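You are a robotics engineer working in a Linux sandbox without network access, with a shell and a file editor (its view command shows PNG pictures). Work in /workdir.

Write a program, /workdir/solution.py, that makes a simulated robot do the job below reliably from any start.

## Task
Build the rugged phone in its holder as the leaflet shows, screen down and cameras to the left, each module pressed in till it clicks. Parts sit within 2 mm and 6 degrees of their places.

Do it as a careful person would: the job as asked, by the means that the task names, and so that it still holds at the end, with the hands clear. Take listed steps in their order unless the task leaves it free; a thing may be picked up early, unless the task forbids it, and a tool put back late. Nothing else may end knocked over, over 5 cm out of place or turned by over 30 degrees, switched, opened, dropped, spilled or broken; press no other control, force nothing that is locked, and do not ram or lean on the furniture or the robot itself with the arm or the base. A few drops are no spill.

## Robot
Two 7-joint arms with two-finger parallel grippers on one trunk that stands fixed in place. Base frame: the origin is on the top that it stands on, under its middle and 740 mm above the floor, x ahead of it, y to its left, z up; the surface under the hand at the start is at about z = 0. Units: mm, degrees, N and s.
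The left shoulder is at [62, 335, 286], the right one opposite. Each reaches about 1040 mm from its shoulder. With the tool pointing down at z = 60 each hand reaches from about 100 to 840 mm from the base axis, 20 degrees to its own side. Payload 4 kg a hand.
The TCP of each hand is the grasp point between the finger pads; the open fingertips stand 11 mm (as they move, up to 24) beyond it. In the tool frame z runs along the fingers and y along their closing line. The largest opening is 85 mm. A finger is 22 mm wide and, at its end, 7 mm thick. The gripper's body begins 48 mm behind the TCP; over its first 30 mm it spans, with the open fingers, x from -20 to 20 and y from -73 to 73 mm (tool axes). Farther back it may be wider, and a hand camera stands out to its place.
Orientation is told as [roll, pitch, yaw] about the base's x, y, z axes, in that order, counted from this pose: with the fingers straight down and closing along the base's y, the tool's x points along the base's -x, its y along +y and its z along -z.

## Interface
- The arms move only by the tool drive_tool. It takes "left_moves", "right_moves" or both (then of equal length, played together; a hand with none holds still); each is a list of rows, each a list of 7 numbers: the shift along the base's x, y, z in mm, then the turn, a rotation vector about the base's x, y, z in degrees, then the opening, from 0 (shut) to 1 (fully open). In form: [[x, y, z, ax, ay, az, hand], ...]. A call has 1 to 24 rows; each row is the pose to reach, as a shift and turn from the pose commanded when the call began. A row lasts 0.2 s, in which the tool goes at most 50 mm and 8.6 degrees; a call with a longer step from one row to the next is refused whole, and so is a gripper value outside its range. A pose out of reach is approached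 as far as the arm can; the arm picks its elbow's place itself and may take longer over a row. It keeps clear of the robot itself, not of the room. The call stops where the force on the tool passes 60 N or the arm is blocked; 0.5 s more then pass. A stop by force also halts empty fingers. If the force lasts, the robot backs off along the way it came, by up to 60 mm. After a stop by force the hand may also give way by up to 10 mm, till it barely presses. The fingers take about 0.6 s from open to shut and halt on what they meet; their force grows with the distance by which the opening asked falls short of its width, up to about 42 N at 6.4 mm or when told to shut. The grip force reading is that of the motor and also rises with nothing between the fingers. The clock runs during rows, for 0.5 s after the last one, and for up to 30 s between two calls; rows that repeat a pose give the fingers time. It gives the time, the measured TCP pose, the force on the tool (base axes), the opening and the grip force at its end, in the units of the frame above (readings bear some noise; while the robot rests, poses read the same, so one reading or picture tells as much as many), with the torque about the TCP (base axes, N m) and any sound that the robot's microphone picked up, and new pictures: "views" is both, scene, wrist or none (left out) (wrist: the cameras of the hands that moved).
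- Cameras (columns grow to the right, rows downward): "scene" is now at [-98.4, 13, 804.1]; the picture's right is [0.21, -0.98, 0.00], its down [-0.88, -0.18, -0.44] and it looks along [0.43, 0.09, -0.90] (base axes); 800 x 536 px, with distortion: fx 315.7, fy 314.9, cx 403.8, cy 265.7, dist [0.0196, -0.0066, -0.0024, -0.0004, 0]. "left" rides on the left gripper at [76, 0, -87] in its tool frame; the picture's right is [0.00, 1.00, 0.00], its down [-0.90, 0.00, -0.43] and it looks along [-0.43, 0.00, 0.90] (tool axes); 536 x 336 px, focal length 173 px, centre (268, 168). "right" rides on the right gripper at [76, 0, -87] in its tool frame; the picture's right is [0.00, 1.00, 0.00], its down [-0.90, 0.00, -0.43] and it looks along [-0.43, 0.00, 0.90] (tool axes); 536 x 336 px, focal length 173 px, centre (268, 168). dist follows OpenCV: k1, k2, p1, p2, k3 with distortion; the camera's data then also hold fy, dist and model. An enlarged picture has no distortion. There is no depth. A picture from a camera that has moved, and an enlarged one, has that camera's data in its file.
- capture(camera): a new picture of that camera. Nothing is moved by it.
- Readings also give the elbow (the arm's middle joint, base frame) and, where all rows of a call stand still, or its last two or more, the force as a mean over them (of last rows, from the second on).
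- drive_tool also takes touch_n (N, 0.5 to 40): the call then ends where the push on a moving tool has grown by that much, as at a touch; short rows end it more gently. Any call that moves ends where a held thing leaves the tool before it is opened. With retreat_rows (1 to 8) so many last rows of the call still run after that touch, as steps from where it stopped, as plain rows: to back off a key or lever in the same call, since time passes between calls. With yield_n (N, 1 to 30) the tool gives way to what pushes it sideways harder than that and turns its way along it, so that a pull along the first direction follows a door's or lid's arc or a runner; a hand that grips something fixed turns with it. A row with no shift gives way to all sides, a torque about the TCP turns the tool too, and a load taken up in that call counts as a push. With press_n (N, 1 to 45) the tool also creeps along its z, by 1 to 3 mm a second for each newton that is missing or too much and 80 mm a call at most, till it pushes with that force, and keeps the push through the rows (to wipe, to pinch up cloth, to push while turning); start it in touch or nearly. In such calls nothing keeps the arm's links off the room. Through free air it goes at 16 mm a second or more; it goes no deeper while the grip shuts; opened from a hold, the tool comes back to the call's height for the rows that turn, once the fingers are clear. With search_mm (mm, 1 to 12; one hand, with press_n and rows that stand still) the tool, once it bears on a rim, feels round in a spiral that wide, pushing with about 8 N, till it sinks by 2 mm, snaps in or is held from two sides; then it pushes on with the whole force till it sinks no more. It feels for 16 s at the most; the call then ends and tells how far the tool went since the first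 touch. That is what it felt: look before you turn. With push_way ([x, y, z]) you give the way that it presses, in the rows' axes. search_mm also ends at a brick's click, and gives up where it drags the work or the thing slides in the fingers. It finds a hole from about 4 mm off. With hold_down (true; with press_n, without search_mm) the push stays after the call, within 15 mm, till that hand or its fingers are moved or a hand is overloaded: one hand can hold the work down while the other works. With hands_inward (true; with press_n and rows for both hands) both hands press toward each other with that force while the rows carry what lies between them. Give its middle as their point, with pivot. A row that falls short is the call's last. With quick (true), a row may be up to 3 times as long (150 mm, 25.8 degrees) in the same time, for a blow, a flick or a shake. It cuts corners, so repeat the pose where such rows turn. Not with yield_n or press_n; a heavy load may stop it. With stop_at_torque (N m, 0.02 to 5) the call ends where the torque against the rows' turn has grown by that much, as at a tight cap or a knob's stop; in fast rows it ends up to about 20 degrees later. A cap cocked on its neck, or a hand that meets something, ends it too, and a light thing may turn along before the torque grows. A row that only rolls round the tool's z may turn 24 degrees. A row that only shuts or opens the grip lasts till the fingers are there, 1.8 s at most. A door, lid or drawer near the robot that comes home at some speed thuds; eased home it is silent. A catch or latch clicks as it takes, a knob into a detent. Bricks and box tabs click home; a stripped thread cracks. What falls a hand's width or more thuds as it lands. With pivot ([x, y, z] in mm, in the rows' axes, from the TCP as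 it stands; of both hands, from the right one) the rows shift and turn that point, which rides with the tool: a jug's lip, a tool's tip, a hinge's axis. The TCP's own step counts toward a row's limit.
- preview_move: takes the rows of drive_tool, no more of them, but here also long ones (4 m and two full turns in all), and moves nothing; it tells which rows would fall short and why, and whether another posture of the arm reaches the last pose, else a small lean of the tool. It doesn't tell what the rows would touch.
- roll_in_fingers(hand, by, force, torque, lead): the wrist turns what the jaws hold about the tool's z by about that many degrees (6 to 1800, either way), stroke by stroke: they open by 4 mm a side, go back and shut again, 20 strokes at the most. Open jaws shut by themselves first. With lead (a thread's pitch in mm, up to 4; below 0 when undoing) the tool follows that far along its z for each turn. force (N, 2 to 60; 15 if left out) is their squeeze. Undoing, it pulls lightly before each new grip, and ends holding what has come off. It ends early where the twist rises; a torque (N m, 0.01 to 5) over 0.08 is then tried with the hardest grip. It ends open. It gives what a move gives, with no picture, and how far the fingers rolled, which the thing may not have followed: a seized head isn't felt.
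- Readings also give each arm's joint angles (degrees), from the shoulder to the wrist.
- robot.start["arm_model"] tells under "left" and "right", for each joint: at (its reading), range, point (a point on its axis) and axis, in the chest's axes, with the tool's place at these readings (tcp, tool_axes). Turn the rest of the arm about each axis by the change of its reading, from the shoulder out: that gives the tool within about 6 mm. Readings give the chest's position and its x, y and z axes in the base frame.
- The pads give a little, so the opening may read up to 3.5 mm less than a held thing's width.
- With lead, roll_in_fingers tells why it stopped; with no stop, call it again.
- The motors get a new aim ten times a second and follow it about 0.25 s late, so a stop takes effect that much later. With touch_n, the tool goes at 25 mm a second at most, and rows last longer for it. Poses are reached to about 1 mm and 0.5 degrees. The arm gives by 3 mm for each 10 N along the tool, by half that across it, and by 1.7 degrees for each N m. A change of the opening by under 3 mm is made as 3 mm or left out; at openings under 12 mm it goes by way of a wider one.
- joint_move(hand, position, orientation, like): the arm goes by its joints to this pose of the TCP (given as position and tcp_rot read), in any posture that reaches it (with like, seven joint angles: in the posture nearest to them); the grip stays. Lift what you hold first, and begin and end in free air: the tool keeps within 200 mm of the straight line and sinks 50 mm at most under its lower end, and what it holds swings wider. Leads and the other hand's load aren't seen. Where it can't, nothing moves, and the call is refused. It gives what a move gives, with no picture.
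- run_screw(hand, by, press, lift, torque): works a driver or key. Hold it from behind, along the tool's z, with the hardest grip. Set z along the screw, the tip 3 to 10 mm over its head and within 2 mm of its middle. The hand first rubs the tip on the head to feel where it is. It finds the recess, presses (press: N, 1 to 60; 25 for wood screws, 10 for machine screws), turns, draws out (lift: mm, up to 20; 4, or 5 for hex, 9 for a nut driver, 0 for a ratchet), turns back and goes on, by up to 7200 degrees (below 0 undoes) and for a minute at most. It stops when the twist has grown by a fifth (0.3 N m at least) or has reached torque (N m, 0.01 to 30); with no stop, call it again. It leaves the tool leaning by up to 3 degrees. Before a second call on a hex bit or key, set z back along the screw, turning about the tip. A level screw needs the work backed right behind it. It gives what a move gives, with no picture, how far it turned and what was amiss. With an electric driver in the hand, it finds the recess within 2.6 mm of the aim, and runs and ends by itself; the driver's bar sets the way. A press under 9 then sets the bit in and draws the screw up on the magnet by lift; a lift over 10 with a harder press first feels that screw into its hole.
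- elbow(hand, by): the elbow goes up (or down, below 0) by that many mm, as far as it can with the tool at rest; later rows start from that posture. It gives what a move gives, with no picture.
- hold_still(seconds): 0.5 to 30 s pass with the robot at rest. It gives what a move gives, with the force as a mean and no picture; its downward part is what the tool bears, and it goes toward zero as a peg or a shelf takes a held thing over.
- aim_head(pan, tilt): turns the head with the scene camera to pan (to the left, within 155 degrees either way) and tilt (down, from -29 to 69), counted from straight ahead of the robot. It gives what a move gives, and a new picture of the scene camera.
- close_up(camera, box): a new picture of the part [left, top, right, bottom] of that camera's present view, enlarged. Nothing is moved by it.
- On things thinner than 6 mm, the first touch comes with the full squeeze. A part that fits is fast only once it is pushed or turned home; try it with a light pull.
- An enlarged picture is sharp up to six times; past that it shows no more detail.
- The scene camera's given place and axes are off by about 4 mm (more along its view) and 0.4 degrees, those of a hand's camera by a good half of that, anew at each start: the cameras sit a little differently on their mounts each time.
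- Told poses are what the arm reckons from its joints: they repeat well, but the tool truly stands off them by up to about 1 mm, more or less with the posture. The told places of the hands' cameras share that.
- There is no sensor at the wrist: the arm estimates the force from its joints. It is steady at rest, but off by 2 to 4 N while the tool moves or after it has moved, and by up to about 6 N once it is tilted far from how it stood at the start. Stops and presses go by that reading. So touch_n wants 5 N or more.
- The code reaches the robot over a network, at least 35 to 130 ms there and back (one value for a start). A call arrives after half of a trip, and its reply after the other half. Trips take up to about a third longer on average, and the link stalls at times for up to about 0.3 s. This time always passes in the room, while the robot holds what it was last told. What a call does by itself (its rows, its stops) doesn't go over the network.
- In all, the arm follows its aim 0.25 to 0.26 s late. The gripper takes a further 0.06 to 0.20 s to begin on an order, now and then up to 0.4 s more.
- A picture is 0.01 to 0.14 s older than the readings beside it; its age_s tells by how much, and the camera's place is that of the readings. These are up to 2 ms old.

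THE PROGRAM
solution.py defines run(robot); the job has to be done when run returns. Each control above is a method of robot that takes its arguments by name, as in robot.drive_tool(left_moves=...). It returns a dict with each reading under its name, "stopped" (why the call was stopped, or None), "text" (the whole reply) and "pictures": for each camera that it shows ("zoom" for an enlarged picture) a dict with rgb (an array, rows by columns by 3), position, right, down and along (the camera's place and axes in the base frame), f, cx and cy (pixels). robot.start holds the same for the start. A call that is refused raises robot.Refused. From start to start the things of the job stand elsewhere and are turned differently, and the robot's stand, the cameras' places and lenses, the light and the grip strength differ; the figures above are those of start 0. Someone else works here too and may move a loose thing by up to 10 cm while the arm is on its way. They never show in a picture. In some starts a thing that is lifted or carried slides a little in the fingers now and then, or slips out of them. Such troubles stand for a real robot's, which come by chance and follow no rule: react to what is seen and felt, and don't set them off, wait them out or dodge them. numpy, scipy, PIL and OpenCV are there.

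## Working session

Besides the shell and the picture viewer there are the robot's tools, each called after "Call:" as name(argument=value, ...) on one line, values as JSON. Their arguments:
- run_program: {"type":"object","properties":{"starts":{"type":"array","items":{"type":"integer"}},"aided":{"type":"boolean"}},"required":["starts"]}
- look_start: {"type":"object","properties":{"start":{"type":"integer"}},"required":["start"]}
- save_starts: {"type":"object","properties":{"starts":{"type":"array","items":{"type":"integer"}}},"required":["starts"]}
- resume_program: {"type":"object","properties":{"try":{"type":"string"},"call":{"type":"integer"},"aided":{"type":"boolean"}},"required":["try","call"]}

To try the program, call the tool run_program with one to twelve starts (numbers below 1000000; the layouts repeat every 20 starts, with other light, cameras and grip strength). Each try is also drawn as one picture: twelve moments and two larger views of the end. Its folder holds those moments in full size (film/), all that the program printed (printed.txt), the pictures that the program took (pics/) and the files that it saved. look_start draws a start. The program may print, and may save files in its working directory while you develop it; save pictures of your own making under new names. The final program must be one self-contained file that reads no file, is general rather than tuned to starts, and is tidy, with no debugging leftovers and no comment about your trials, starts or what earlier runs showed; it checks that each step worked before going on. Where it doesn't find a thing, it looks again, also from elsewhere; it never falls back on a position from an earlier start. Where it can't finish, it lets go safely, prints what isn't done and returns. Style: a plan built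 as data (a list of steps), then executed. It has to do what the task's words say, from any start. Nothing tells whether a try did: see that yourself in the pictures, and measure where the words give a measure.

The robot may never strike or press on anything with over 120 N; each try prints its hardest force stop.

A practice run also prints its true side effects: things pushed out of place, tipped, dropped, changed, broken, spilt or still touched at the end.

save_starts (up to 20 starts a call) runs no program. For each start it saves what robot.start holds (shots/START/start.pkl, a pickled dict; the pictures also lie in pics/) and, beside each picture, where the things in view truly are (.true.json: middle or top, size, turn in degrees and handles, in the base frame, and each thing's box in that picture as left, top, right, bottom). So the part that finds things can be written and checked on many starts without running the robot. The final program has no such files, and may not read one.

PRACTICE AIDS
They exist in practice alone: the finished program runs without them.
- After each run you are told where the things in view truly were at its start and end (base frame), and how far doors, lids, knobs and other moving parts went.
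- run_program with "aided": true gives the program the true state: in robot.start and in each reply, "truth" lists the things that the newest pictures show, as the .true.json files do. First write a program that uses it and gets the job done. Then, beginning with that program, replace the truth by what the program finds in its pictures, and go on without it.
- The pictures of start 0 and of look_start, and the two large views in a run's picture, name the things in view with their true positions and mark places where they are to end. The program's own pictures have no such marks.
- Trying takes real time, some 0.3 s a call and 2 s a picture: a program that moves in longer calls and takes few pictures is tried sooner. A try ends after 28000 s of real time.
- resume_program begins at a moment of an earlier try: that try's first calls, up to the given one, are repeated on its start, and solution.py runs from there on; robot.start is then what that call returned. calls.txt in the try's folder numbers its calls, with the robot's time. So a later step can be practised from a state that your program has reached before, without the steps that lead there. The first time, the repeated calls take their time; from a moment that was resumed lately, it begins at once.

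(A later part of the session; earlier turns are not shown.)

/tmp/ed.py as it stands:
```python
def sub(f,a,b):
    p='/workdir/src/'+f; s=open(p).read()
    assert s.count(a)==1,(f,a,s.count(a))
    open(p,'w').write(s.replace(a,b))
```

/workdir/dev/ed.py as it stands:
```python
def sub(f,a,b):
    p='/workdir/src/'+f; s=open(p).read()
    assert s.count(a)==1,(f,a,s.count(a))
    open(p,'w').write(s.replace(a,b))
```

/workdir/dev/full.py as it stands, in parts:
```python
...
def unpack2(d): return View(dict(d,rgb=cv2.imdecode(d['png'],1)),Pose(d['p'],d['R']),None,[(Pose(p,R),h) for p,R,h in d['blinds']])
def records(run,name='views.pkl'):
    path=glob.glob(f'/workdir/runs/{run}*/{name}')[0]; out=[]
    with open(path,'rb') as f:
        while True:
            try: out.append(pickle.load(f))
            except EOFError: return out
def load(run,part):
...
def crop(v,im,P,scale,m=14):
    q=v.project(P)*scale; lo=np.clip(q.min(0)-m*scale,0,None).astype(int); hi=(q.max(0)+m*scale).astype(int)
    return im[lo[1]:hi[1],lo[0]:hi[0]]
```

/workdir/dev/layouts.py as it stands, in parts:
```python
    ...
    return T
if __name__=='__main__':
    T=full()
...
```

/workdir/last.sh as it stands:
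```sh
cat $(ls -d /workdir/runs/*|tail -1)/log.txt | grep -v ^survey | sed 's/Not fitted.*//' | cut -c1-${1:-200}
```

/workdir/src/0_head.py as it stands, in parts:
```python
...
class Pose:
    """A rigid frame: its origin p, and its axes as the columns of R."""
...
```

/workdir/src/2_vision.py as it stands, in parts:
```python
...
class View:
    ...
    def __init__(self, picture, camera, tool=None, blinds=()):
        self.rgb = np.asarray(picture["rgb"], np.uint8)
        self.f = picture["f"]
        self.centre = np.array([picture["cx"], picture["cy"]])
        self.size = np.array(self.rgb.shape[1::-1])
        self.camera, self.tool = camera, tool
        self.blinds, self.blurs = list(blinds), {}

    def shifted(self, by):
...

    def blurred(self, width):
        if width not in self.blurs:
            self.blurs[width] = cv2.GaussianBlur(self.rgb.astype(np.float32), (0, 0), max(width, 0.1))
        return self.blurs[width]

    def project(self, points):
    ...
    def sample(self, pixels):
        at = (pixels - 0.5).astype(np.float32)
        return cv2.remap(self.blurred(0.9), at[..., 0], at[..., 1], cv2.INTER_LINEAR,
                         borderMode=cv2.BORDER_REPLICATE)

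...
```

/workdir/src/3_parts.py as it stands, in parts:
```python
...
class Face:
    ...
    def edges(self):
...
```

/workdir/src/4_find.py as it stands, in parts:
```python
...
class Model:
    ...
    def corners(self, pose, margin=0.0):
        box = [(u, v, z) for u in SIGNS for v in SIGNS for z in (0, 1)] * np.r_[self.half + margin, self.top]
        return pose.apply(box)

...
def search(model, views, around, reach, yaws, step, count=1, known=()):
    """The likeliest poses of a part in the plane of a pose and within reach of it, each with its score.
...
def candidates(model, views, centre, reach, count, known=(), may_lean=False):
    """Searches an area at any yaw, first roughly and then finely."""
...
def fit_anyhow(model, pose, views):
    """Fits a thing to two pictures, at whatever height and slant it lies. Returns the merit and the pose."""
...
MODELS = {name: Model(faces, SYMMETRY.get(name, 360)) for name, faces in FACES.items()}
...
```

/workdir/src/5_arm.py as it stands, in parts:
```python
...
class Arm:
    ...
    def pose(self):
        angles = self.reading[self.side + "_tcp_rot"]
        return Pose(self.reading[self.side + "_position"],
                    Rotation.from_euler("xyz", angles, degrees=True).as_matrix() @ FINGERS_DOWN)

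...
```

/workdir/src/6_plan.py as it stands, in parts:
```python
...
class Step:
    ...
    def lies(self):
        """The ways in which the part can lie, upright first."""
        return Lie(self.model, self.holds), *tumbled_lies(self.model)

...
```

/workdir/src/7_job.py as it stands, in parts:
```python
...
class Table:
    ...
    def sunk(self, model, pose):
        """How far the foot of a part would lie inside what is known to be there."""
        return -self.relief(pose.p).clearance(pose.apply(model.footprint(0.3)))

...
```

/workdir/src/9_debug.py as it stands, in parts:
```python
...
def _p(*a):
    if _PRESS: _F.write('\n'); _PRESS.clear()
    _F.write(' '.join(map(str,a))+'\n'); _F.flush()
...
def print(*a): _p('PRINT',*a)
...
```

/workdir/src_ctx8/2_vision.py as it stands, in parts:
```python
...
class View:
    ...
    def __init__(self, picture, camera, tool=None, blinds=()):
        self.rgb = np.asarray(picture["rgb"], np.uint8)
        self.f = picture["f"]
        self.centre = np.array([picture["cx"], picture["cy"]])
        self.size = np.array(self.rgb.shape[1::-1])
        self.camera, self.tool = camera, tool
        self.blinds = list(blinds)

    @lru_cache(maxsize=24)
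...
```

```bash
cd /workdir; sed -n 371,740p src/7_job.py; cat src/9_debug.py
```

```text
            self.stands[step.part] = levelled(pose, (0, 0, model.level), view, self.stands[step.part].p[2])
            return self.stands[step.part]
        if not lie.tumbled and self.is_on_stand(step, pose, leeway=np.inf):
            del self.stands[step.part]
        if np.radians(pose.tilt) * model.radius > 0.8:
            return pose
        heights = self.relief(pose.p).under(pose.apply(model.footprint()))
        foot = heights[np.abs(heights - pose.p[2]).argmin()]
        flat = -2 < foot - pose.p[2] < (5 if lie.tumbled else 2)
        return levelled(pose, (0, 0, model.level), view, foot if flat else pose.p[2])

    def sight_phone(self, step, grasp):
        """Measures the phone with two looks, in the posture in which the part will be set down."""
        arm, phone = grasp.arm, Model(self.built)
        tool = up(self.seat_of(step), HOVER) @ grasp.usual
        outline = self.phone.apply([(80 * i, 35 * j, z) for i in SIGNS for j in SIGNS for z in (0, 14)])
        self.bring(arm, self.vantage(arm, up(tool, 6), self.seat_of(step).p), 0)
        views = [arm.look(outline)]
        arm.stand_at(tool, FULL_OPENING)
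        views.append(arm.look(outline))
        pose = self.phone
        if step is PLAN[0]:
            found = search(MODELS["holder"], views[:1], up(pose, -BED_HEIGHT), 12, np.linspace(-4, 4, 9), 1)
            pose = up(found[0][1], BED_HEIGHT)
        pose, _ = fit_level(phone, pose, views[0], 3, (1, 1, 0.6, 0.3, 0.3, 1))
        pose, support = fit_height(phone, pose, views, 2, (1, 1, 1, 0.3, 0.3, 1))
        self.log("phone", step, arm, views, pose, support, model=phone)
        if support < DOUBTFUL:
            raise Trouble("the phone does not look as it should")
        self.phone = levelled(pose, step.seat, views[0], BED_HEIGHT)

    def log(self, *args, **more):
        pass


# ---------------------------------------------------------------- fitting a part

ATTEMPTS, TOUCHES = 14, 5
LEAST_BITE = 1.5
STROKES = ((4.5, 10), (4.5, 11), (6, 13), (8, 16), (11, 20))     # of the fingers' middle, from the part's middle
RELEASE_HEIGHT, PROUD = 1.5, 1.0
ON_SEAT, ASKEW, NEAR_SEAT = 1.3, 3.5, 5.0
PRESS_STRIDE, PRESS_DEPTH = 3.0, 34.0     # of the aim; the arm gives by about this much
PRESS_LIMIT = 50.0


class Fitting:
    """The work on one step of the plan."""

    def __init__(self, table, step):
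        self.table, self.step = table, step
        self.lie, self.guess = step.lies[0], table.places.pop(step.part, None)
        self.last_seen = self.sightings = None
        self.grasp = self.sighted = self.held = None
        self.failed, self.vain_looks, self.touches = [], [], 0

    @property
    def arm(self):
        return self.grasp.arm

    @property
    def model(self):
        return self.lie.model

    @property
    def seat(self):
        return self.table.seat_of(self.step)

    def carry_out(self):
        for _ in range(ATTEMPTS):
            try:
                self.free_hand()
                part = self.find()
                if not self.lie.tumbled:
                    return self.fit(part)
                self.guess = None
                self.turn_over(part)
            except Missing:
                raise
            except Trouble as trouble:
                print(f"{self.step.title}: {trouble}")
        self.free_hand()
        raise Trouble("it could not be fitted")

    def find(self):
        """The pose of the part, wherever it has got to."""
        while True:
            if self.guess is None:
                self.sightings = self.sightings or self.table.sightings(self.step, self.last_seen)
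                self.lie, self.guess = next(self.sightings, (None, None))
                if self.guess is None:
                    raise Missing("it is not to be seen")
            place = self.guess.p
            try:
                with self.blaming_the_grasp():
                    return self.locate()
            except Missing as trouble:
                print(f"{self.step.title}: {trouble}")
                self.vain_looks.append((place, self.grasp))
                self.guess = None

    def fit(self, part):
        if self.model.gap(part, self.seat) > NEAR_SEAT or part.tilt > 15 or self.touches >= TOUCHES:
            self.touches = 0
            with self.blaming_the_grasp():
                self.pick(part)
                self.place()
            part = self.look_at_seat()
        while self.touches < TOUCHES:
            self.touches += 1
            if self.model.gap(part, self.seat) > ON_SEAT or abs(wrap(part.yaw - self.seat.yaw)) > ASKEW:
                self.nudge(part)
            elif self.press():
                self.table.built += moved(self.model.faces, self.step.seat)
                return
            self.arm.stand_at(up(self.touching(self.seat), HOVER), 30)
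            part = self.look_at_seat()
        raise Trouble("it does not go into its seat")

    def turn_over(self, part):
        """Gives a tumbled part a quarter turn on free ground, by laying the hand back with it."""
        arm = self.arm
        with self.blaming_the_grasp():
            self.pick(part)
            laid_back = self.table.laid_back_pose(arm, self.model, part.p)
            self.carry_over(tool_pose(laid_back.p, yaw_and_lean(laid_back)[0]) @ self.held)
            load = np.vstack([self.model.corners(self.held), finger_soles(arm.opening, arm.opening + 5)])
            release = up(laid_back, RELEASE_HEIGHT - self.table.relief(laid_back.p).clearance(laid_back.apply(load)))
            arm.go(arm.within_reach(up(release, 14)))
            arm.go(arm.within_reach(release), touch_n=12)
        self.table.log("turned", self.step, arm, extra=(arm.pose @ self.held @ self.lie.own, self.grasp.pitch, arm.pose))
        self.let_go(arm.pose @ self.held)
        self.guess = None

    @contextmanager
    def blaming_the_grasp(self):
        """Makes another grasp likelier next time, unless the part was missing or has only slipped."""
        try:
            yield
        except Trouble as trouble:
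            if not isinstance(trouble, Missing) and (self.held is None or self.arm.holds(self.grasp.hold.width)):
                self.failed.append(self.grasp)
            raise

    def locate(self):
        """Chooses a grasp, and measures the phone and the part with the hand turned that way."""
        table, step = self.table, self.step
        part, sure_of_top, self.guess = table.like_phone(self.model, self.guess), False, None
        shunned = self.failed + [grasp for place, grasp in self.vain_looks if np.linalg.norm(place - part.p) < 20]
        self.grasp = table.best_grasp(step, self.lie, part, shunned, self.sighted)
        for _ in range(5):
            way, expected = self.grasp.way, self.lie
            if way != self.sighted and not expected.tumbled:
                table.sight_phone(step, self.grasp)
                self.sighted = way
            self.lie, part, view = table.inspect(step, expected, self.grasp, part)
            if self.lie is not expected:
                part = table.like_phone(self.model, part)
            elif expected.may_face_away and not sure_of_top:
                sure_of_top = True
                top = fit_level(step.model, part @ expected.own, view, 0.9, (1, 1, 1, 3, 3, 3))[1]
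                table.log("top", step, self.arm, [view], part @ expected.own, top)
                if top < CLEAR:
                    part, way = part @ Pose.level(0, 0, 0, 180), None
            self.guess, self.last_seen = part, part.p
            self.grasp = table.best_grasp(step, self.lie, part, shunned, way)
            if self.grasp.way == way:
                return part
        raise Trouble("there is no clear way to take it")

    # ---- from where it lies to its seat

    def pick(self, part):
        """Grips the part. The fingers close the last bit gently, or they may ride up over a thin one."""
        arm, hold, opening = self.arm, self.grasp.hold, self.grasp.opening
        hemmed_in = self.grasp.bite < LEAST_BITE and self.model.gap(part, self.seat) > NEAR_SEAT
        hard_to_take = len(self.failed) % 3 == 2 and not self.table.is_on_stand(self.step, part)
        if hemmed_in or hard_to_take:
            self.draw_clear(part)
            raise Trouble("it had to be drawn into the open")
        tool = part @ self.grasp.tool
        room = self.table.relief(part.p).clearance(tool.apply(finger_soles(hold.width, opening)))
        tool = up(tool, max(0, 1.3 - room))
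        above = tool.shifted(part.R[:, 2] * (self.model.top + 5))
        arm.go(arm.within_reach(at_height(above, max(above.p[2], arm.aim.p[2]))), opening)
        arm.go(arm.within_reach(above))
        arm.go(tool, touch_n=12)
        arm.settle(tool)
        if np.linalg.norm(arm.pose.p - tool.p) > 2:
            raise Trouble("the hand does not get down to it")
        if opening > hold.width + NEARLY_SHUT + 3:
            arm.set_opening(hold.width + NEARLY_SHUT)
        if room < 1.3:
            arm.rest_on_ground(3.2)
        arm.set_opening(hold.width - SQUEEZE)
        self.table.log("gripped", self.step, arm, extra=(part.inverse() @ arm.pose, hold.closing, self.grasp.pitch, opening))
        if not arm.holds(hold.width):
            raise Trouble("the fingers missed it")
        held = arm.pose.inverse() @ part
        roll = np.degrees(np.arcsin(held.R[1, 2]))
        self.held, self.sightings = Pose(held.p, turn((-roll, 0, 0)) @ held.R), None

    def stroke(self, start, end, depth):
        """Takes the part along under a light touch of the shut fingertips."""
        arm = self.arm
        arm.go(arm.within_reach(up(start, 12)), 0)
        arm.go(up(start, -depth), stride=4)
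        arm.go(up(end, -depth), stride=0.8)
        arm.go(arm.within_reach(up(end, 12)), stride=5)

    def draw_clear(self, part):
        """Strokes the part away from what hems it in. On the table it follows only about half of each stroke."""
        arm, bearing = self.arm, self.table.way_out(self.model, part)
        way, top = turn((0, 0, bearing))[:, 0], part.apply((0, 0, self.model.top))
        tools = [tool_pose(top + (0, 0, tip_reach(0)), bearing + 90 * side) for side in SIGNS]
        tool = arm.within_reach(min(tools, key=lambda pose: self.table.awkwardness(arm, pose)))
        self.table.bring(arm, up(tool, 30), 0)
        self.table.log("drag", self.step, arm, extra=(bearing, self.grasp.bite, tool))
        for start, end in STROKES:
            self.stroke(tool.shifted(start * way), tool.shifted(end * way), 1.5)
        self.guess = part.shifted(0.5 * STROKES[-1][1] * way)

    def carry_over(self, place):
        self.arm.follow(self.table.low_path(self.arm, self.model, self.held, place))

    def look_in_hand(self):
        """Measures the part between the fingers. Returns how far it has moved there."""
        arm, before = self.arm, self.held
        if not arm.holds(self.grasp.hold.width):
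            raise Trouble("it slipped out of the fingers")
        view = arm.look(self.model.corners(arm.pose @ before, 10))
        held, support = fit_in_hand(self.model, before, view, self.grasp.pinch)
        self.table.log("in hand", self.step, arm, [view], view.tool @ held, support, before.inverse() @ held)
        if support < DOUBTFUL:
            raise Trouble("it cannot be made out between the fingers")
        self.held = held
        return np.linalg.norm(self.model.corners(held) - self.model.corners(before), axis=1).mean()

    def over(self, place, height):
        """The tool's pose for holding the part over a place."""
        return self.arm.within_reach(up(place, height) @ self.held.inverse())

    def lowest_over(self, place):
        """The lowest pose over a place at which the fingers can open."""
        width = self.grasp.hold.width
        soles = self.over(place, 0).apply(finger_soles(width, width + 5))
        return self.over(place, max(RELEASE_HEIGHT, 0.4 - self.table.relief(place.p).clearance(soles)))

    def place(self):
        """Takes the part over its seat, sees how it sits in the fingers, and lets go just above the seat."""
        arm = self.arm
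        self.carry_over(self.seat)
        self.look_in_hand()
        for _ in range(4):
            release = self.lowest_over(self.seat)
            arm.go(at_height(release, max(arm.aim.p[2], release.p[2] + 5)), stride=10)
            arm.go(up(release, 5), stride=8)
            arm.go(release, stride=2.5)
            arm.settle(release)
            self.table.log("down", self.step, arm, extra=(release.inverse() @ arm.pose, release.p[2] - self.over(self.seat, 0).p[2]))
            if self.look_in_hand() < 0.7:
                break
            arm.go(up(arm.aim, 6))
        self.let_go(self.seat)

    def let_go(self, place):
        self.arm.set_opening(self.grasp.hold.width + 5)
        self.held, self.guess, self.last_seen = None, place, place.p
        self.arm.go(self.arm.within_reach(up(self.arm.aim, HOVER - 2)), stride=8)

    def set_down(self, place):
        """Brings the held part down on a place, and tells whether that worked."""
        try:
            if np.linalg.norm(((self.arm.pose @ self.held).p - place.p)[:2]) > CARRY_STRIDE:
                self.carry_over(place)
            self.arm.go(self.lowest_over(place), touch_n=10)
            return True
        except Trouble as trouble:
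            print(f"{self.step.title}: {trouble}")
            return False

    def free_hand(self):
        """After a trouble, sets down what is still held and lifts the hand clear."""
        if self.grasp is None:
            return
        arm = self.arm
        if self.held is not None:
            part = arm.pose @ self.held
            below = np.r_[part.p[:2], self.table.relief(part.p).under(part.apply(self.model.footprint())).max()]
            for spot in (self.table.free_spots(arm, self.model, part.p)[0][0], below):
                if arm.holds(self.grasp.hold.width) and self.set_down(Pose.level(*spot, part.yaw)):
                    break
            if arm.holds(self.grasp.hold.width):
                return self.let_go(arm.pose @ self.held)
        if self.held is not None:
            self.held, self.guess, self.last_seen = None, None, (arm.pose @ self.held).p
        if arm.opening_aim > 0:
            arm.set_opening(max(arm.opening, self.grasp.hold.width + 3.5))
        arm.go(arm.within_reach(at_height(arm.aim, max(arm.aim.p[2], 85))), stride=10)

    # ---- on the seat

    def look_at_seat(self):
        """The pose of the part on its seat, or on the rim round it."""
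        model, middle = self.model, (0, 0, self.model.level)
        view = self.arm.look(model.corners(self.seat, 6))
        resting = up(self.seat, PROUD if self.step.clicks else 0)
        pose, support = fit_level(model, resting, view, 4.5, (1, 1, 0.4, 2, 2, 3))
        pose = best_yaw(model, slid_to_height(pose, middle, view, resting.p[2] + model.level), view)
        self.table.log("seated", self.step, self.arm, [view], pose, support, self.seat.inverse() @ pose)
        if merit_of(model, pose, [view], support) < DOUBTFUL or model.gap(pose, self.seat) > NEAR_SEAT:
            raise Trouble("it has not landed on its seat")
        return pose

    def touching(self, part):
        """The tool with its shut fingertips on the point that is pressed."""
        poses = [Pose.level(*part.p, part.yaw) @ self.step.touch.tool(flip) for flip in (0, 180)]
        return self.arm.within_reach(min(poses, key=lambda pose: self.table.awkwardness(self.arm, pose)
                                         - 10 * pose.R[:, 0] @ self.arm.aim.R[:, 0]))

    def nudge(self, part):
        """Drags the part from the rim onto its seat."""
        start = self.touching(part)
        end = at_height(self.seat, part.p[2]) @ Pose.level(*part.p, part.yaw).inverse() @ start
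        self.stroke(start, end, 2.5)

    def press(self):
        """Presses the part with the shut fingertips, harder and harder, and tells whether it went home."""
        arm, touch = self.arm, self.touching(self.seat)
        arm.go(arm.within_reach(up(touch, 12)), 0)
        arm.go(up(touch, 3))
        depth, last = (PRESS_STRIDE, False) if self.step.clicks else (2 * PRESS_STRIDE, True)
        while depth < PRESS_DEPTH:
            arm.drive([up(touch, -depth)] * 2)
            self.table.log("press", self.step, arm, extra=(touch.inverse() @ arm.pose, arm.push))
            if last or arm.push > PRESS_LIMIT:
                break
            depth, last = depth + PRESS_STRIDE * (1 if arm.push < PRESS_LIMIT - 8 else 0.4), arm.clicked
        arm.go(arm.within_reach(up(touch, 12)), stride=5)
        return arm.clicked or not self.step.clicks


def run(robot):
    arms, to_do = [Arm(robot, side) for side in ("left", "right")], list(PLAN)
    table = Table(arms)
    try:
        for arm in arms:
            arm.park()
            arm.calibrate()
        table.find_holder()
        table.survey(PLAN)
        while to_do:
            for arm in arms:
                arm.clicked = False
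            Fitting(table, to_do[0]).carry_out()
            to_do.pop(0)
    except Trouble as trouble:
        print(f"Stopped at the {to_do[0].title}: {trouble}. Not fitted:", ", ".join(step.title for step in to_do))
    for arm in arms:
        with suppress(Trouble):
            arm.park()


# ---- DEBUG
from dataclasses import astuple as _astuple
import pickle, time as _time, traceback as _tb
np.set_printoptions(precision=2, suppress=True, linewidth=200)
_F=open('log.txt','w'); _T0=_time.time(); _PRESS=[]; _CALLS=[0]
def _p(*a):
    if _PRESS: _F.write('\n'); _PRESS.clear()
    _F.write(' '.join(map(str,a))+'\n'); _F.flush()
_print=print
def print(*a): _p('PRINT',*a)
def _pack(v): return dict(png=cv2.imencode('.png',v.rgb)[1],f=v.f,cx=v.centre[0],cy=v.centre[1],p=v.camera.p,R=v.camera.R,blinds=[(b.p,b.R,h) for b,h in v.blinds])
def _s(x):
    if isinstance(x,Pose):
        r=turn_vector(x.R); return '[%.2f %.2f %.2f | %.1f %.1f %.1f]'%(*x.p,*r) if np.linalg.norm(r)<90 else '[%.2f %.2f %.2f | t%.1f]'%(*x.p,180-x.tilt)
    if isinstance(x,tuple): return ' '.join(map(_s,x))
    if isinstance(x,float): return '%.2f'%x
    return str(x)
def _log(self,tag,step,arm,views=(),pose=None,support=None,extra=None,model=None):
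    r=arm.reading
    if tag=='press':
        _F.write(('%s press [%.1f %.1f] '%(step.part,*extra[0].p[:2]) if _PRESS[-1:]!=[step.part] else '')+'%.1f:%.0f%s '%(extra[0].p[2],extra[1],r.get('heard') or '')); _PRESS.append(step.part); return
    _p(f"{r['time_s']:.0f}",step.part,tag,arm.side[0],
       '' if pose is None else '(%.1f %.1f %.2f y%.1f t%.1f) s=%.2f'%(*pose.p,pose.yaw,pose.tilt,support),'' if extra is None else _s(extra),
       '' if views else 'w%.1f g%.0f F%s'%(arm.opening,r[arm.side+'_finger_force'],np.round(r[arm.side+'_wrist_force']).astype(int)))
    if views:
        with open('views.pkl','ab') as f:
            pickle.dump(dict(t=r['time_s'],tag=tag,part=step.part,side=arm.side,views=[_pack(v) for v in views],p=pose.p,R=pose.R,support=support,tool=(views[-1].tool.p,views[-1].tool.R),opening=arm.opening,faces=[_astuple(x) for x in (model or step.model).faces],edges=(model or step.model).edges),f)
Table.log=_log
_survey=Table.survey
def _survey2(self,*a):
    _survey(self,*a)
    _p('survey',round(_time.time()-_T0),'phone',_s(self.phone),len(self.mats),len(self.places),{n:(*np.round(p.p[:2]).astype(int).tolist(),round(p.yaw)) for n,p in self.places.items()})
Table.survey=_survey2
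_hits=Table.hits
def _hits2(self,models,areas,foot,**k):
    if not models: return []
    out=_hits(self,models,areas,foot,**k); K=list(models); lost=isinstance(K[0],Lie)
    if areas is not _LAST[0]:
        with open('scans.pkl','ab') as f: pickle.dump(dict(t=self.arms[0].reading['time_s'],foot=foot,areas=[([_pack(v) for v in V],c,r) for V,c,r in areas]),f)
        _LAST[0]=areas; _LAST[1]+=1
    if lost: _p('HITS',_LAST[1]-1,[(K.index(n),*np.round(p.p).astype(int).tolist(),round(p.yaw),round(p.tilt),round(c,2)) for c,n,p in out[:4]])
    return out
_LAST=[None,0]
Table.hits=_hits2
_P=lambda x:(x.p,x.R)
_init=Fitting.__init__
def _init2(self,table,step):
    pickle.dump(dict(call=_CALLS[0],phone=_P(table.phone),places={n:_P(x) for n,x in table.places.items()},stands={n:_P(x) for n,x in table.stands.items()},
        mats=[(_P(p),_astuple(f)) for p,f in table.mats],start={k:v for k,v in table.arms[0].robot.start.items()},
        arms=[dict(aim=_P(a.aim),mount=_P(a.mount),opening_aim=a.opening_aim,told={k:_P(v) for k,v in a.told_mounts.items()},parked=a.parked,reading={k:v for k,v in a.reading.items() if k!='pictures'}) for a in table.arms]),open(f'state_{step.part}.pkl','wb'))
    _p('==',step.part,'call',_CALLS[0],'real',round(_time.time()-_T0))
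    _init(self,table,step)
Fitting.__init__=_init2
RESUME=None; GUESS=None; VERBOSE=(); ONLY=None
_run=run
def run(robot):
    state=None
    if RESUME:
        state=pickle.load(open(RESUME[0],'rb')); _CALLS[0]=state['call']
        k=[s.part for s in PLAN].index(RESUME[1]); done=[s.part for s in PLAN[:k]]
        def restore(self,*a):
            Arm.park=_park; Table.survey=_survey2; self.built=moved(FACES["holder"],(0,0,-BED_HEIGHT))
            self.phone=Pose(*state['phone']); self.places={n:Pose(*x) for n,x in state['places'].items()}; self.stands={n:Pose(*x) for n,x in state['stands'].items()}
            self.mats=[(Pose(*p),Face(*f)) for p,f in state['mats']]
            for a,d in zip(self.arms,state['arms']):
                a.aim=Pose(*d['aim']); a.mount=Pose(*d['mount']); a.opening_aim=d['opening_aim']; a.told_mounts={k:Pose(*v) for k,v in d['told'].items()}; a.parked=PARKING_RADIUS if d['parked'] else None; a.reading=d['reading']
            for s in PLAN[:k]: self.built+=moved(s.model.faces,s.seat)
            if GUESS:
                self.places[RESUME[1]]=Pose.level(*GUESS)
                for a in self.arms:
                    a.reading=robot.start; a.aim=a.pose; a.opening_aim=a.opening; a.parked=None
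        Table.survey=restore; _park=Arm.park; Table.find_holder=Arm.park=Arm.calibrate=lambda self:None
        _co=Fitting.carry_out
        Fitting.__init__=lambda self,table,step: setattr(self,'step',step) if step.part in done else _init2(self,table,step)
        Fitting.carry_out=lambda self: None if self.step.part in done else _co(self)
    class Spy:
        start=state['start'] if state else robot.start
        def __getattr__(self,k):
            v=getattr(robot,k)
            if k=='Refused' or not callable(v): return v
            def call(**a):
                _CALLS[0]+=1
                try: r=v(**a)
                except robot.Refused as e:
                    _p('REFUSED',k,str(e)[:200]); raise
                names=[f.name for f in _tb.extract_stack()]
                if k=='preview_move': return r
                if k=='drive_tool' and set(VERBOSE)&set(names):
                    h='left' if 'left_moves' in a else 'right'; _p('   V',_CALLS[0],names[-4:-2],np.round(a[h+'_moves'][-1],2)[[0,1,2,6]],np.array(r[h+'_position']),'w',r[h+'_opening'],'g',r[h+'_finger_force'],'F',r[h+'_wrist_force'])
                if r.get('stopped') or 'reach' in r['text'] or 'short' in r['text']: _p('STOPPED',r.get('time_s'),k,names[-6:-1],str(r['stopped'])[:70] if r['stopped'] else ([l[:300] for l in r['text'].split('\n') if 'reach' in l or 'short' in l],[r[h+'_joint angles'] for h in('left','right') if r[h+'_position'][2]<300]),[np.round(r[h+'_position']) for h in('left','right') if r[h+'_position'][2]<300])
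                if r.get('heard') and (r['heard']!='snap' or 'press' not in names): _p('HEARD',r['heard'],'call',_CALLS[0],names[-5:-1])
                return r
            return call
    if ONLY:
        _i3=Fitting.__init__; names=[s.part for s in PLAN]
        def _i4(self,table,step):
            if names.index(step.part)>names.index(ONLY): raise Trouble('enough')
            _i3(self,table,step)
        Fitting.__init__=_i4
    _run(Spy()); _p('END real',round(_time.time()-_T0))
```

```bash
cd /workdir; cp -r src src_ctx9; cd dev; python - <<'E'
from ed import sub
sub('2_vision.py','''        self.blinds, self.blurs = list(blinds), {}
''','''        self.blinds = list(blinds)
''')
sub('2_vision.py','''    def blurred(self, width):
        if width not in self.blurs:
            self.blurs[width] = cv2.GaussianBlur(self.rgb.astype(np.float32), (0, 0), max(width, 0.1))
        return self.blurs[width]
''','''    @lru_cache(maxsize=16)
    def blurred(self, width):
        return cv2.GaussianBlur(self.rgb.astype(np.float32), (0, 0), max(width, 0.1))

    @cached_property
    def smooth(self):
        return self.blurred(0.9)
''')
sub('2_vision.py','''cv2.remap(self.blurred(0.9), at[..., 0], at[..., 1], cv2.INTER_LINEAR,
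                         borderMode=cv2.BORDER_REPLICATE)''','''cv2.remap(self.smooth, at[..., 0], at[..., 1], cv2.INTER_LINEAR, borderMode=cv2.BORDER_REPLICATE)''')
sub('9_debug.py',"_p('END real',round(_time.time()-_T0))","_p('END real',round(_time.time()-_T0),'rss',__import__('resource').getrusage(0).ru_maxrss//1024)")
E
cat fp.py; cat /tmp/fp.txt | head -80; cat full.py; free -m; df -h /workdir /tmp | cat; ls ../runs | wc -l
```

```text
from full import *
for run in sys.argv[1:]:
    out=[]
    for r in records(run):
        if r['tag']!='phone': continue
        t,step=load(run,r['part']); V=[unpack2(v) for v in r['views']]
        t.phone=levelled(Pose(r['p'],r['R']),step.seat,V[0],20); g=up(t.seat_of(step),1)
        score,pose,first=best_first([t.glimpse(step.model,v,g) for v in V])[0]
        if score<0.35: out.append(step.part+':-'); continue
        lie,merit,pose=t.best_lie(step,step.lies[0],pose,V if first is V[0] else V[::-1]); sunk=t.sunk(lie.model,pose)
        ok=merit>=LIKELY and not(not lie.tumbled and merit<SURE and sunk>2.8)
        out.append('%s:%s%d/%.2f/%.0f'%(step.part,'FALSE'*int(ok),step.lies.index(lie),merit,sunk))
    print(run,' '.join(out),flush=True)
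038_start52 frame:- antenna:FALSE1/0.77/1 earpiece:FALSE1/0.76/3 motor:FALSE2/0.68/2 board:- speaker:FALSE1/0.63/5 charge:- card:FALSE1/0.80/-2 shield:FALSE1/0.68/6 small:FALSE1/0.81/5 medium:FALSE1/0.76/-18 large:0/0.50/8 cell:0/0.41/-9 ribbon:- link:FALSE2/0.73/-2 coil:- cover:- grip:- reader:- window:-
038_start60 frame:- antenna:- earpiece:FALSE1/0.81/1 motor:0/0.53/-27 board:- speaker:FALSE1/0.60/6 charge:- card:FALSE1/0.75/3 shield:FALSE2/0.62/-23 small:- medium:FALSE1/0.77/-15 large:0/0.52/10 cell:0/0.42/12 ribbon:- link:FALSE2/0.74/-4 coil:- cover:- grip:- reader:- window:FALSE1/0.63/-6
import glob,pickle,sys,time
for _f in sorted(glob.glob('/workdir/src/[0-7]_*.py')): exec(compile(open(_f).read(),_f,'exec'))
from vis import save,mont
np.set_printoptions(precision=2, suppress=True, linewidth=170)
def unpack2(d): return View(dict(d,rgb=cv2.imdecode(d['png'],1)),Pose(d['p'],d['R']),None,[(Pose(p,R),h) for p,R,h in d['blinds']])
def records(run,name='views.pkl'):
    path=glob.glob(f'/workdir/runs/{run}*/{name}')[0]; out=[]
    with open(path,'rb') as f:
        while True:
            try: out.append(pickle.load(f))
            except EOFError: return out
def load(run,part):
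    state=pickle.load(open(glob.glob(f'/workdir/runs/{run}*/state_{part}.pkl')[0],'rb'))
    class R: start=state['start']
    t=Table([Arm(R,h) for h in('left','right')])
    t.phone=Pose(*state['phone']); t.places={n:Pose(*x) for n,x in state['places'].items()}; t.stands={n:Pose(*x) for n,x in state['stands'].items()}
    t.mats=[(Pose(*p),Face(*f)) for p,f in state['mats']]
    k=[s.part for s in PLAN].index(part); t.built=moved(FACES['holder'],(0,0,-BED_HEIGHT))
    for s in PLAN[:k]: t.built+=moved(s.model.faces,s.seat)
    t.places.pop(part,None)
    return t,PLAN[k]
def overlay(v,P,scale=1,col=(255,0,255)):
    im=cv2.resize(v.rgb,None,fx=scale,fy=scale,interpolation=cv2.INTER_CUBIC)
    for q in v.project(P)*scale:
        if abs(q).max()<5000: cv2.circle(im,(int((q[0]-.5)*16),int((q[1]-.5)*16)),14,col,-1,cv2.LINE_AA,4)
    return im
def crop(v,im,P,scale,m=14):
    q=v.project(P)*scale; lo=np.clip(q.min(0)-m*scale,0,None).astype(int); hi=(q.max(0)+m*scale).astype(int)
    return im[lo[1]:hi[1],lo[0]:hi[0]]
               total        used        free      shared  buff/cache   available
Mem:            3984         341        3492          13         383        3643
Swap:              0           0           0
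Filesystem      Size  Used Avail Use% Mounted on
/dev/vda        252G  7.6G   74G  10% /
/dev/vda        252G  7.6G   74G  10% /
115
```

```bash
cd /workdir; grep -H " second " runs/0[34]*/log.txt | awk '{ if ($NF!="0") print }' | sed 's#runs/##; s#/log.txt##' | cut -c1-110 | awk '{print}' | head -150 | awk '{printf "%s %s %s %s %s %s %s %s| ", $1,$2,$5,$6,$7,$9,$10,$11; if (NR%2==0) print ""}'
```

```text
031_start11:1220 shield (406.6 110.4 0.60 t1.0) s=0.78 3| 031_start11:1946 link (287.7 173.6 4.91 t2.1) s=0.66 1| 
031_start11:2027 link (346.7 141.2 0.03 t5.8) s=0.59 2| 031_start11:2058 link (347.6 139.4 -11.39 t1.1) s=0.76 4| 
031_start11:2076 link (302.6 156.0 7.08 t8.2) s=0.40 4| 031_start11:2132 link (347.7 140.4 -0.82 t11.7) s=0.64 4| 
031_start11:2148 link (347.1 139.5 -0.17 t1.4) s=0.63 2| 031_start11:2164 link (346.9 141.5 -1.78 t2.9) s=0.53 2| 
031_start11:2182 link (346.8 139.3 -13.12 t0.8) s=0.77 4| 031_start11:2202 link (244.7 209.4 1.84 t5.3) s=0.52 4| 
031_start11:2247 link (347.8 139.6 -12.22 t0.7) s=0.78 4| 031_start11:2300 link (330.7 156.9 16.18 t2.4) s=0.29 2| 
031_start11:2328 link (348.1 135.4 0.78 t1.1) s=0.54 4| 031_start11:2382 link (346.9 141.2 0.15 t5.6) s=0.60 2| 
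031_start11:2400 link (347.3 139.3 -0.03 t1.9) s=0.86 2| 031_start11:2764 reader (426.0 69.9 -8.43 t3.2) s=0.38 2| 
031_start11:2793 reader (281.7 174.0 5.64 t0.6) s=0.38 2| 031_start11:2810 reader (326.0 -25.8 8.01 t4.3) s=0.46 2| 
031_start11:2832 reader (338.9 3.5 12.84 t3.0) s=0.33 2| 031_start13:833 shield (370.8 87.7 19.14 t1.2) s=0.41 3| 
031_start13:852 shield (352.3 77.1 28.79 t1.7) s=0.35 2| 031_start13:895 shield (374.3 68.3 40.70 t4.2) s=0.59 3| 
031_start13:914 shield (370.9 67.7 31.42 t0.6) s=0.65 3| 031_start13:932 shield (380.6 59.9 15.39 t5.3) s=0.58 2| 
031_start13:994 shield (356.4 153.6 3.71 t10.4) s=0.77 1| 031_start13:1006 shield (356.3 153.8 4.57 t14.0) s=0.69 1| 
031_start13:1067 shield (266.8 58.0 0.16 t1.1) s=0.86 1| 031_start13:1124 shield (226.4 62.2 0.35 t1.0) s=0.81 2| 
031_start13:1146 shield (226.7 62.4 0.27 t0.7) s=0.78 2| 031_start13:1795 ribbon (236.9 -96.7 -4.22 t10.4) s=0.34 2| 
031_start13:1820 ribbon (232.4 -95.0 10.12 t3.5) s=0.31 1| 031_start13:1877 ribbon (242.1 -96.0 -4.20 t10.3) s=0.33 2| 
031_start13:1986 ribbon (370.7 -186.8 0.06 t1.1) s=0.74 1| 031_start13:2080 ribbon (215.4 -65.5 -4.53 t5.4) s=0.42 2| 
031_start13:2098 ribbon (218.2 -72.1 -8.00 t14.3) s=0.43 2| 031_start13:2114 ribbon (218.3 -73.6 -3.49 t18.8) s=0.47 2| 
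031_start13:2169 ribbon (237.2 -95.5 -10.10 t6.9) s=0.32 2| 031_start13:2188 ribbon (245.0 -94.7 -3.46 t15.0) s=0.34 2| 
031_start13:2250 ribbon (370.7 -186.3 -0.18 t1.0) s=0.89 1| 031_start13:2274 ribbon (371.0 -186.0 -0.07 t2.0) s=0.73 1| 
031_start13:2349 ribbon (370.6 -186.1 -0.28 t0.2) s=0.76 1| 031_start13:2464 ribbon (400.0 -436.7 0.24 t1.9) s=0.74 1| 
031_start13:2488 ribbon (400.5 -437.4 -1.53 t2.6) s=0.47 1| 031_start13:2507 ribbon (400.4 -437.0 -0.56 t0.2) s=0.79 1| 
031_start13:2526 ribbon (398.7 -440.6 -6.38 t6.1) s=0.46 2| 031_start13:2585 ribbon (400.2 -436.9 -0.42 t0.1) s=0.75 1| 
031_start13:2668 ribbon (398.1 -445.7 0.55 t1.8) s=0.79 2| 031_start13:2753 ribbon (389.7 -438.5 -6.93 t4.3) s=0.48 2| 
031_start13:2772 ribbon (394.0 -440.5 -7.02 t3.9) s=0.45 2| 031_start13:2795 ribbon (391.2 -434.2 -0.25 t1.8) s=0.76 1| 
031_start13:2819 ribbon (391.4 -434.7 -0.24 t0.1) s=0.75 1| 031_start13:2905 ribbon (388.5 -478.2 0.27 t1.5) s=0.83 2| 
031_start13:2986 ribbon (382.9 -457.5 0.28 t1.2) s=0.81 2| 031_start13:3208 link (258.8 40.1 -0.25 t0.9) s=0.52 2| 
031_start13:3224 link (258.4 39.6 -11.76 t2.1) s=0.75 4| 031_start13:3242 link (250.7 3.2 -13.48 t5.8) s=0.37 4| 
031_start13:3295 link (258.9 40.0 -0.21 t0.9) s=0.61 2| 031_start13:3345 link (258.3 39.9 -11.64 t1.6) s=0.76 4| 
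031_start13:3361 link (258.0 39.9 -11.81 t0.8) s=0.75 4| 031_start13:3438 link (258.7 40.1 0.10 t1.9) s=0.62 2| 
031_start13:3539 link (260.4 41.0 -2.32 t5.7) s=0.54 2| 031_start13:3558 link (257.7 39.6 -11.79 t3.5) s=0.74 4| 
031_start13:3575 link (258.3 40.2 -0.18 t0.6) s=0.77 2| 031_start13:4123 reader (326.4 -25.5 6.92 t1.9) s=0.44 2| 
031_start13:4134 reader (326.5 -21.3 7.46 t4.5) s=0.48 2| 031_start13:4168 reader (326.2 -24.8 7.73 t5.9) s=0.48 2| 
031_start13:4179 reader (326.0 -8.8 8.55 t5.1) s=0.28 2| 031_start13:4189 reader (326.2 -22.1 8.06 t5.7) s=0.49 2| 
031_start13:4288 reader (292.3 63.0 30.98 t1.2) s=0.29 2| 031_start13:4314 reader (422.6 76.5 35.24 t3.1) s=0.54 2| 
031_start13:4343 reader (350.5 -27.7 -17.39 t14.3) s=0.53 2| 031_start13:4353 reader (326.3 -22.2 7.61 t4.6) s=0.50 2| 
031_start13:4374 reader (326.5 2.6 7.00 t6.2) s=0.36 2| 031_start13:4452 reader (246.6 27.1 0.27 t1.5) s=0.45 1| 
031_start2:322 earpiece (392.9 265.7 10.87 t2.2) s=0.49 3| 031_start2:902 shield (295.6 173.6 5.17 t2.0) s=0.71 1| 
031_start2:961 shield (134.3 149.3 -0.49 t0.8) s=0.75 1| 031_start2:1019 shield (124.0 148.0 0.23 t1.3) s=0.80 2| 
031_start2:1204 small (341.5 184.5 5.56 t1.0) s=0.83 2| 031_start2:1222 small (342.3 185.2 5.43 t2.4) s=0.86 2| 
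031_start2:2012 window (475.7 75.6 -7.17 t3.1) s=0.36 2| 031_start2:2033 window (479.1 81.9 -1.36 t1.1) s=0.30 1| 
031_start2:2081 window (485.7 58.7 0.13 t1.0) s=0.80 1| 031_start2:2153 window (407.3 318.5 0.46 t0.2) s=0.78 2| 
031_start5:1189 ribbon (357.3 -243.4 4.59 t0.9) s=0.80 1| 031_start5:1275 ribbon (388.8 -487.8 -0.16 t1.0) s=0.84 2| 
031_start5:1358 ribbon (398.9 -462.9 -0.13 t1.1) s=0.82 2| 031_start5:1601 link (337.4 19.4 -2.98 t1.5) s=0.75 4| 
031_start5:1626 link (335.8 30.4 8.80 t3.1) s=0.52 4| 031_start5:1639 link (325.9 -44.0 10.89 t2.4) s=0.36 3| 
031_start5:1694 link (337.6 17.9 -9.68 t6.8) s=0.50 4| 031_start5:1713 link (320.9 -62.9 31.70 t2.8) s=0.45 4| 
031_start5:1729 link (230.7 -85.5 -4.13 t5.2) s=0.33 5| 031_start5:1870 link (336.6 19.0 7.94 t3.0) s=0.45 2| 
031_start5:1894 link (337.8 18.8 -5.44 t1.9) s=0.60 4| 031_start5:1916 link (259.8 -67.5 24.28 t1.9) s=0.37 4| 
031_start5:1980 link (330.6 26.9 25.59 t9.1) s=0.50 2| 031_start6:724 card (217.0 186.2 4.42 t1.1) s=0.85 1| 
031_start6:745 card (216.7 185.9 4.89 t0.0) s=0.72 1| 031_start6:809 card (237.3 62.4 0.42 t1.4) s=0.81 3| 
031_start6:826 card (237.5 62.8 -3.68 t2.6) s=0.75 3| 031_start6:844 card (237.3 62.3 0.20 t1.3) s=0.89 3| 
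031_start6:861 card (237.9 64.0 -4.03 t1.8) s=0.73 3| 031_start6:878 card (237.5 62.4 0.49 t1.2) s=0.82 3| 
031_start6:890 card (237.1 62.1 0.10 t1.3) s=0.85 3| 031_start6:907 card (237.7 63.7 -3.95 t1.7) s=0.73 3| 
031_start6:940 card (237.4 62.3 0.30 t1.0) s=0.85 3| 031_start6:957 card (237.5 62.8 -3.72 t2.7) s=0.77 3| 
031_start6:975 card (237.3 62.3 0.43 t1.1) s=0.89 3| 031_start6:986 card (237.2 62.2 0.04 t1.2) s=0.86 3| 
031_start6:1004 card (237.7 63.9 -3.35 t2.0) s=0.70 3| 031_start6:1024 card (343.9 9.7 33.70 t9.0) s=0.60 2| 
031_start6:1106 card (237.4 62.4 0.17 t1.0) s=0.81 3| 031_start6:1123 card (237.9 63.8 -4.06 t1.9) s=0.73 3| 
031_start6:1140 card (237.2 62.2 0.20 t1.0) s=0.91 3| 031_start6:1152 card (237.2 62.3 -0.04 t1.0) s=0.86 3| 
031_start6:1168 card (237.7 63.9 -3.78 t2.0) s=0.71 3| 031_start6:1186 card (249.4 12.1 4.74 t6.2) s=0.39 2| 
031_start6:1217 card (237.4 62.4 0.33 t1.2) s=0.85 3| 031_start6:1234 card (237.6 63.1 0.12 t2.6) s=0.72 3| 
031_start6:1409 shield (319.1 179.4 5.28 t0.6) s=0.84 3| 031_start6:1427 shield (319.4 179.8 4.92 t0.6) s=0.77 3| 
031_start6:2195 link (289.3 147.4 4.65 t1.5) s=0.70 1| 031_start6:2275 link (272.6 89.5 -0.05 t2.2) s=0.58 2| 
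031_start6:2307 link (273.0 89.2 -11.93 t1.6) s=0.76 4| 031_start6:2322 link (249.4 2.4 -11.74 t0.8) s=0.40 4| 
031_start6:2368 link (273.0 89.5 0.27 t0.6) s=0.75 2| 031_start6:2853 reader (327.0 179.0 5.10 t1.1) s=0.78 1| 
031_start6:2865 reader (327.1 178.8 5.22 t1.0) s=0.85 1| 031_start6:2878 reader (327.0 178.8 5.17 t0.8) s=0.74 1| 
031_start8:794 shield (389.6 64.3 -5.39 t11.2) s=0.57 1| 031_start8:804 shield (390.0 62.8 -13.07 t5.4) s=0.60 1| 
031_start8:818 shield (433.2 70.1 45.41 t4.2) s=0.44 2| 031_start8:858 shield (390.7 63.9 -6.07 t11.0) s=0.70 1| 
031_start8:879 shield (345.5 -33.2 23.68 t5.3) s=0.46 3| 031_start8:890 shield (350.3 -16.1 9.80 t4.8) s=0.56 2| 
031_start8:983 shield (392.5 72.6 -4.10 t4.9) s=0.58 2| 031_start8:1001 shield (338.7 -17.4 12.06 t0.9) s=0.53 3| 
031_start8:1014 shield (86.1 -199.2 46.11 t6.8) s=0.31 1| 031_start8:1082 shield (424.9 65.1 -9.17 t3.3) s=0.48 2| 
031_start8:1091 shield (422.4 29.7 26.66 t4.1) s=0.63 3| 031_start8:1110 shield (406.7 19.6 8.53 t3.8) s=0.52 2| 
031_start8:1146 shield (395.0 77.2 14.51 t4.2) s=0.57 3| 031_start8:1163 shield (351.3 91.9 -7.35 t4.7) s=0.49 3| 
031_start8:1179 shield (413.8 -35.4 19.29 t1.9) s=0.49 2| 031_start8:1272 shield (391.2 74.2 -10.31 t4.8) s=0.53 2| 
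031_start8:1404 small (306.9 155.3 4.78 t0.4) s=0.81 2| 031_start8:1442 small (307.4 155.0 5.31 t2.3) s=0.72 2| 
031_start8:1912 link (268.7 14.2 -0.44 t2.5) s=0.75 1| 031_start8:1942 link (269.0 14.0 -0.20 t2.6) s=0.74 1| 
```

```bash
cd /workdir/dev; cat > lie1.py <<'E'
from full import *
import os
def feats(t,step,lie,pose,V):
    m=lie.model
    sc=[search(m,[v],pose,0,(0,),0.8*m.grain)[0][0] for v in V]
    sk=[search(m,[v],pose,0,(0,),0.8*m.grain,1,t.things)[0][0] for v in V]
    return np.array(sc),(1-np.array(sk)/np.array(sc))/0.7
def allfits(t,step,pose,V,expected=None):
    out=[]
    for k,lie in enumerate(step.lies):
        start=pose if lie is expected else candidates(lie.model,V[:1],pose.p,7,1)[0][1]
        merit,found=fit_anyhow(lie.model,start,V); sc,ex=feats(t,step,lie,found,V)
        out.append(dict(k=k,merit=merit,sc=sc,ex=ex,sunk=t.sunk(lie.model,found),tilt=found.tilt,p=found.p,R=found.R))
    return out
def fmt(f): return 'L%d m%.2f sc%s ex%s sk%.0f t%.0f'%(f['k'],f['merit'],f['sc'],f['ex'],f['sunk'],f['tilt'])
if __name__=='__main__':
    n=0; ims=[]
    for run in sys.argv[1:]:
        for d in sorted(glob.glob(f'/workdir/runs/{run}*')):
            name=os.path.basename(d)
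            if not os.path.exists(d+'/views.pkl'): continue
            seen={}
            for r in records(name):
                if r['tag']!='second' or r['support']<0.6: continue
                m=MODELS[r['part']]; upright=len(r['edges'][0])==len(m.edges[0]) and np.allclose(r['edges'][0],m.edges[0])
                if upright and r['support']>=0.74: continue
                key=(r['part'],upright); seen[key]=seen.get(key,0)+1
                if seen[key]>2: continue
                t,step=load(name,r['part']); V=[unpack2(v) for v in r['views']]; pose=Pose(r['p'],r['R'])
                F=allfits(t,step,pose,V,step.lies[0] if upright else None)
                print(n,name[4:],r['part'],'U' if upright else 'T','|',fmt(F[0]),'|',fmt(max(F[1:],key=lambda f:f['merit'])) if F[1:] else '',flush=True)
                c=crop(V[1],V[1].rgb,m.corners(pose,3),1); c=cv2.resize(c,(150,150)); cv2.putText(c,str(n),(2,14),0,0.5,(255,255,0),1); ims.append(c); n+=1
    while len(ims)%8: ims.append(ims[0]*0)
    cv2.imwrite('/workdir/pics/a.png',np.vstack([np.hstack(ims[i:i+8]) for i in range(0,len(ims),8)])[...,::-1])
E
time python lie1.py 046 038
```

```text
0 start64 cover U | L0 m0.73 sc[0.47 0.55] ex[0.04 0.04] sk-0 t0 | 
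1 start65 cover U | L0 m0.72 sc[0.44 0.51] ex[0.03 0.05] sk-0 t0 | 
2 start66 cover U | L0 m0.71 sc[0.5 0.5] ex[0.23 0.23] sk0 t0 | 
3 start68 cover U | L0 m0.73 sc[0.49 0.57] ex[0. 0.] sk0 t0 | 
4 start68 cover U | L0 m0.70 sc[0.52 0.55] ex[0.16 0.16] sk-0 t0 | 
5 start69 earpiece T | L0 m0.22 sc[0.23 0.25] ex[0. 0.] sk-3 t20 | L2 m0.85 sc[0.74 0.75] ex[0. 0.] sk0 t1
6 start69 earpiece U | L0 m0.68 sc[0.09 0.77] ex[0. 0.] sk1 t3 | L2 m0.80 sc[0.78 0.75] ex[0. 0.] sk-1 t4
7 start69 earpiece T | L0 m0.17 sc[0.19 0.16] ex[0. 0.] sk-4 t7 | L2 m0.84 sc[0.74 0.71] ex[0. 0.] sk-0 t1
8 start69 earpiece U | L0 m0.69 sc[0.12 0.78] ex[0. 0.] sk1 t3 | L2 m0.80 sc[0.78 0.78] ex[0. 0.] sk-0 t4
9 start70 cover U | L0 m0.71 sc[0.48 0.55] ex[0.12 0.18] sk-1 t0 | 
10 start71 cover U | L0 m0.70 sc[0.5  0.53] ex[0.22 0.26] sk-0 t0 | 
11 start72 cover U | L0 m0.72 sc[0.45 0.5 ] ex[0.21 0.21] sk0 t0 | 
12 start74 cover U | L0 m0.69 sc[0.41 0.53] ex[0.1  0.13] sk-1 t0 | 
13 start75 cover U | L0 m0.72 sc[0.44 0.59] ex[0.13 0.12] sk-1 t0 | 
14 start52 board U | L0 m0.80 sc[0.79 0.78] ex[0.19 0.16] sk-1 t0 | 
15 start52 charge U | L0 m0.85 sc[0.82 0.67] ex[0.15 0.21] sk-0 t0 | L1 m0.57 sc[0.43 0.42] ex[0.15 0.2 ] sk3 t4
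16 start52 cell U | L0 m0.76 sc[0.54 0.71] ex[0.14 0.12] sk-1 t1 | 
17 start52 cover U | L0 m0.73 sc[0.56 0.53] ex[0.29 0.17] sk-1 t0 | 
18 start53 cell U | L0 m0.69 sc[0.57 0.64] ex[0.46 0.55] sk-2 t1 | 
19 start53 cover U | L0 m0.75 sc[0.57 0.6 ] ex[0.15 0.16] sk-0 t0 | 
20 start54 speaker U | L0 m0.76 sc[0.57 0.64] ex[0.13 0.19] sk1 t1 | L1 m0.54 sc[0.33 0.41] ex[0.14 0.2 ] sk3 t4
21 start54 cover U | L0 m0.75 sc[0.53 0.59] ex[0.09 0.11] sk-0 t0 | 
22 start55 cover U | L0 m0.73 sc[0.53 0.58] ex[0.16 0.16] sk-1 t0 | 
23 start56 cell U | L0 m0.84 sc[0.52 0.75] ex[0.18 0.14] sk0 t1 | 
24 start56 cell U | L0 m0.66 sc[0.58 0.62] ex[0.5  0.56] sk-3 t3 | 
25 start56 cover U | L0 m0.70 sc[0.48 0.53] ex[0.1  0.11] sk-0 t0 | 
26 start57 medium U | L0 m0.86 sc[0.91 0.49] ex[0.26 0.16] sk-1 t0 | L1 m0.70 sc[0.63 0.63] ex[0.26 0.16] sk1 t1
27 start57 cell U | L0 m0.79 sc[0.6  0.73] ex[0.13 0.12] sk-0 t0 | 
28 start57 cover U | L0 m0.73 sc[0.57 0.58] ex[0.19 0.22] sk-1 t0 | 
29 start58 cover U | L0 m0.74 sc[0.48 0.56] ex[0. 0.] sk-1 t0 | 
30 start59 cover U | L0 m0.70 sc[0.52 0.59] ex[0.01 0.02] sk-0 t1 | 
31 start59 grip U | L0 m0.97 sc[0.94 0.92] ex[0.33 0.32] sk-1 t0 | L1 m0.74 sc[0.71 0.73] ex[0.33 0.32] sk-1 t1
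32 start60 cover U | L0 m0.72 sc[0.49 0.59] ex[0.15 0.12] sk0 t0 | 
33 start61 small U | L0 m0.87 sc[0.78 0.83] ex[0.15 0.19] sk-1 t1 | L1 m0.70 sc[0.5  0.49] ex[0.15 0.18] sk1 t2
34 start62 cell U | L0 m0.79 sc[0.58 0.73] ex[0.14 0.14] sk0 t1 | 
35 start62 cover U | L0 m0.71 sc[0.54 0.55] ex[0.12 0.04] sk-0 t0 | 
real	0m57.288s
user	0m55.592s
sys	0m1.217s
```

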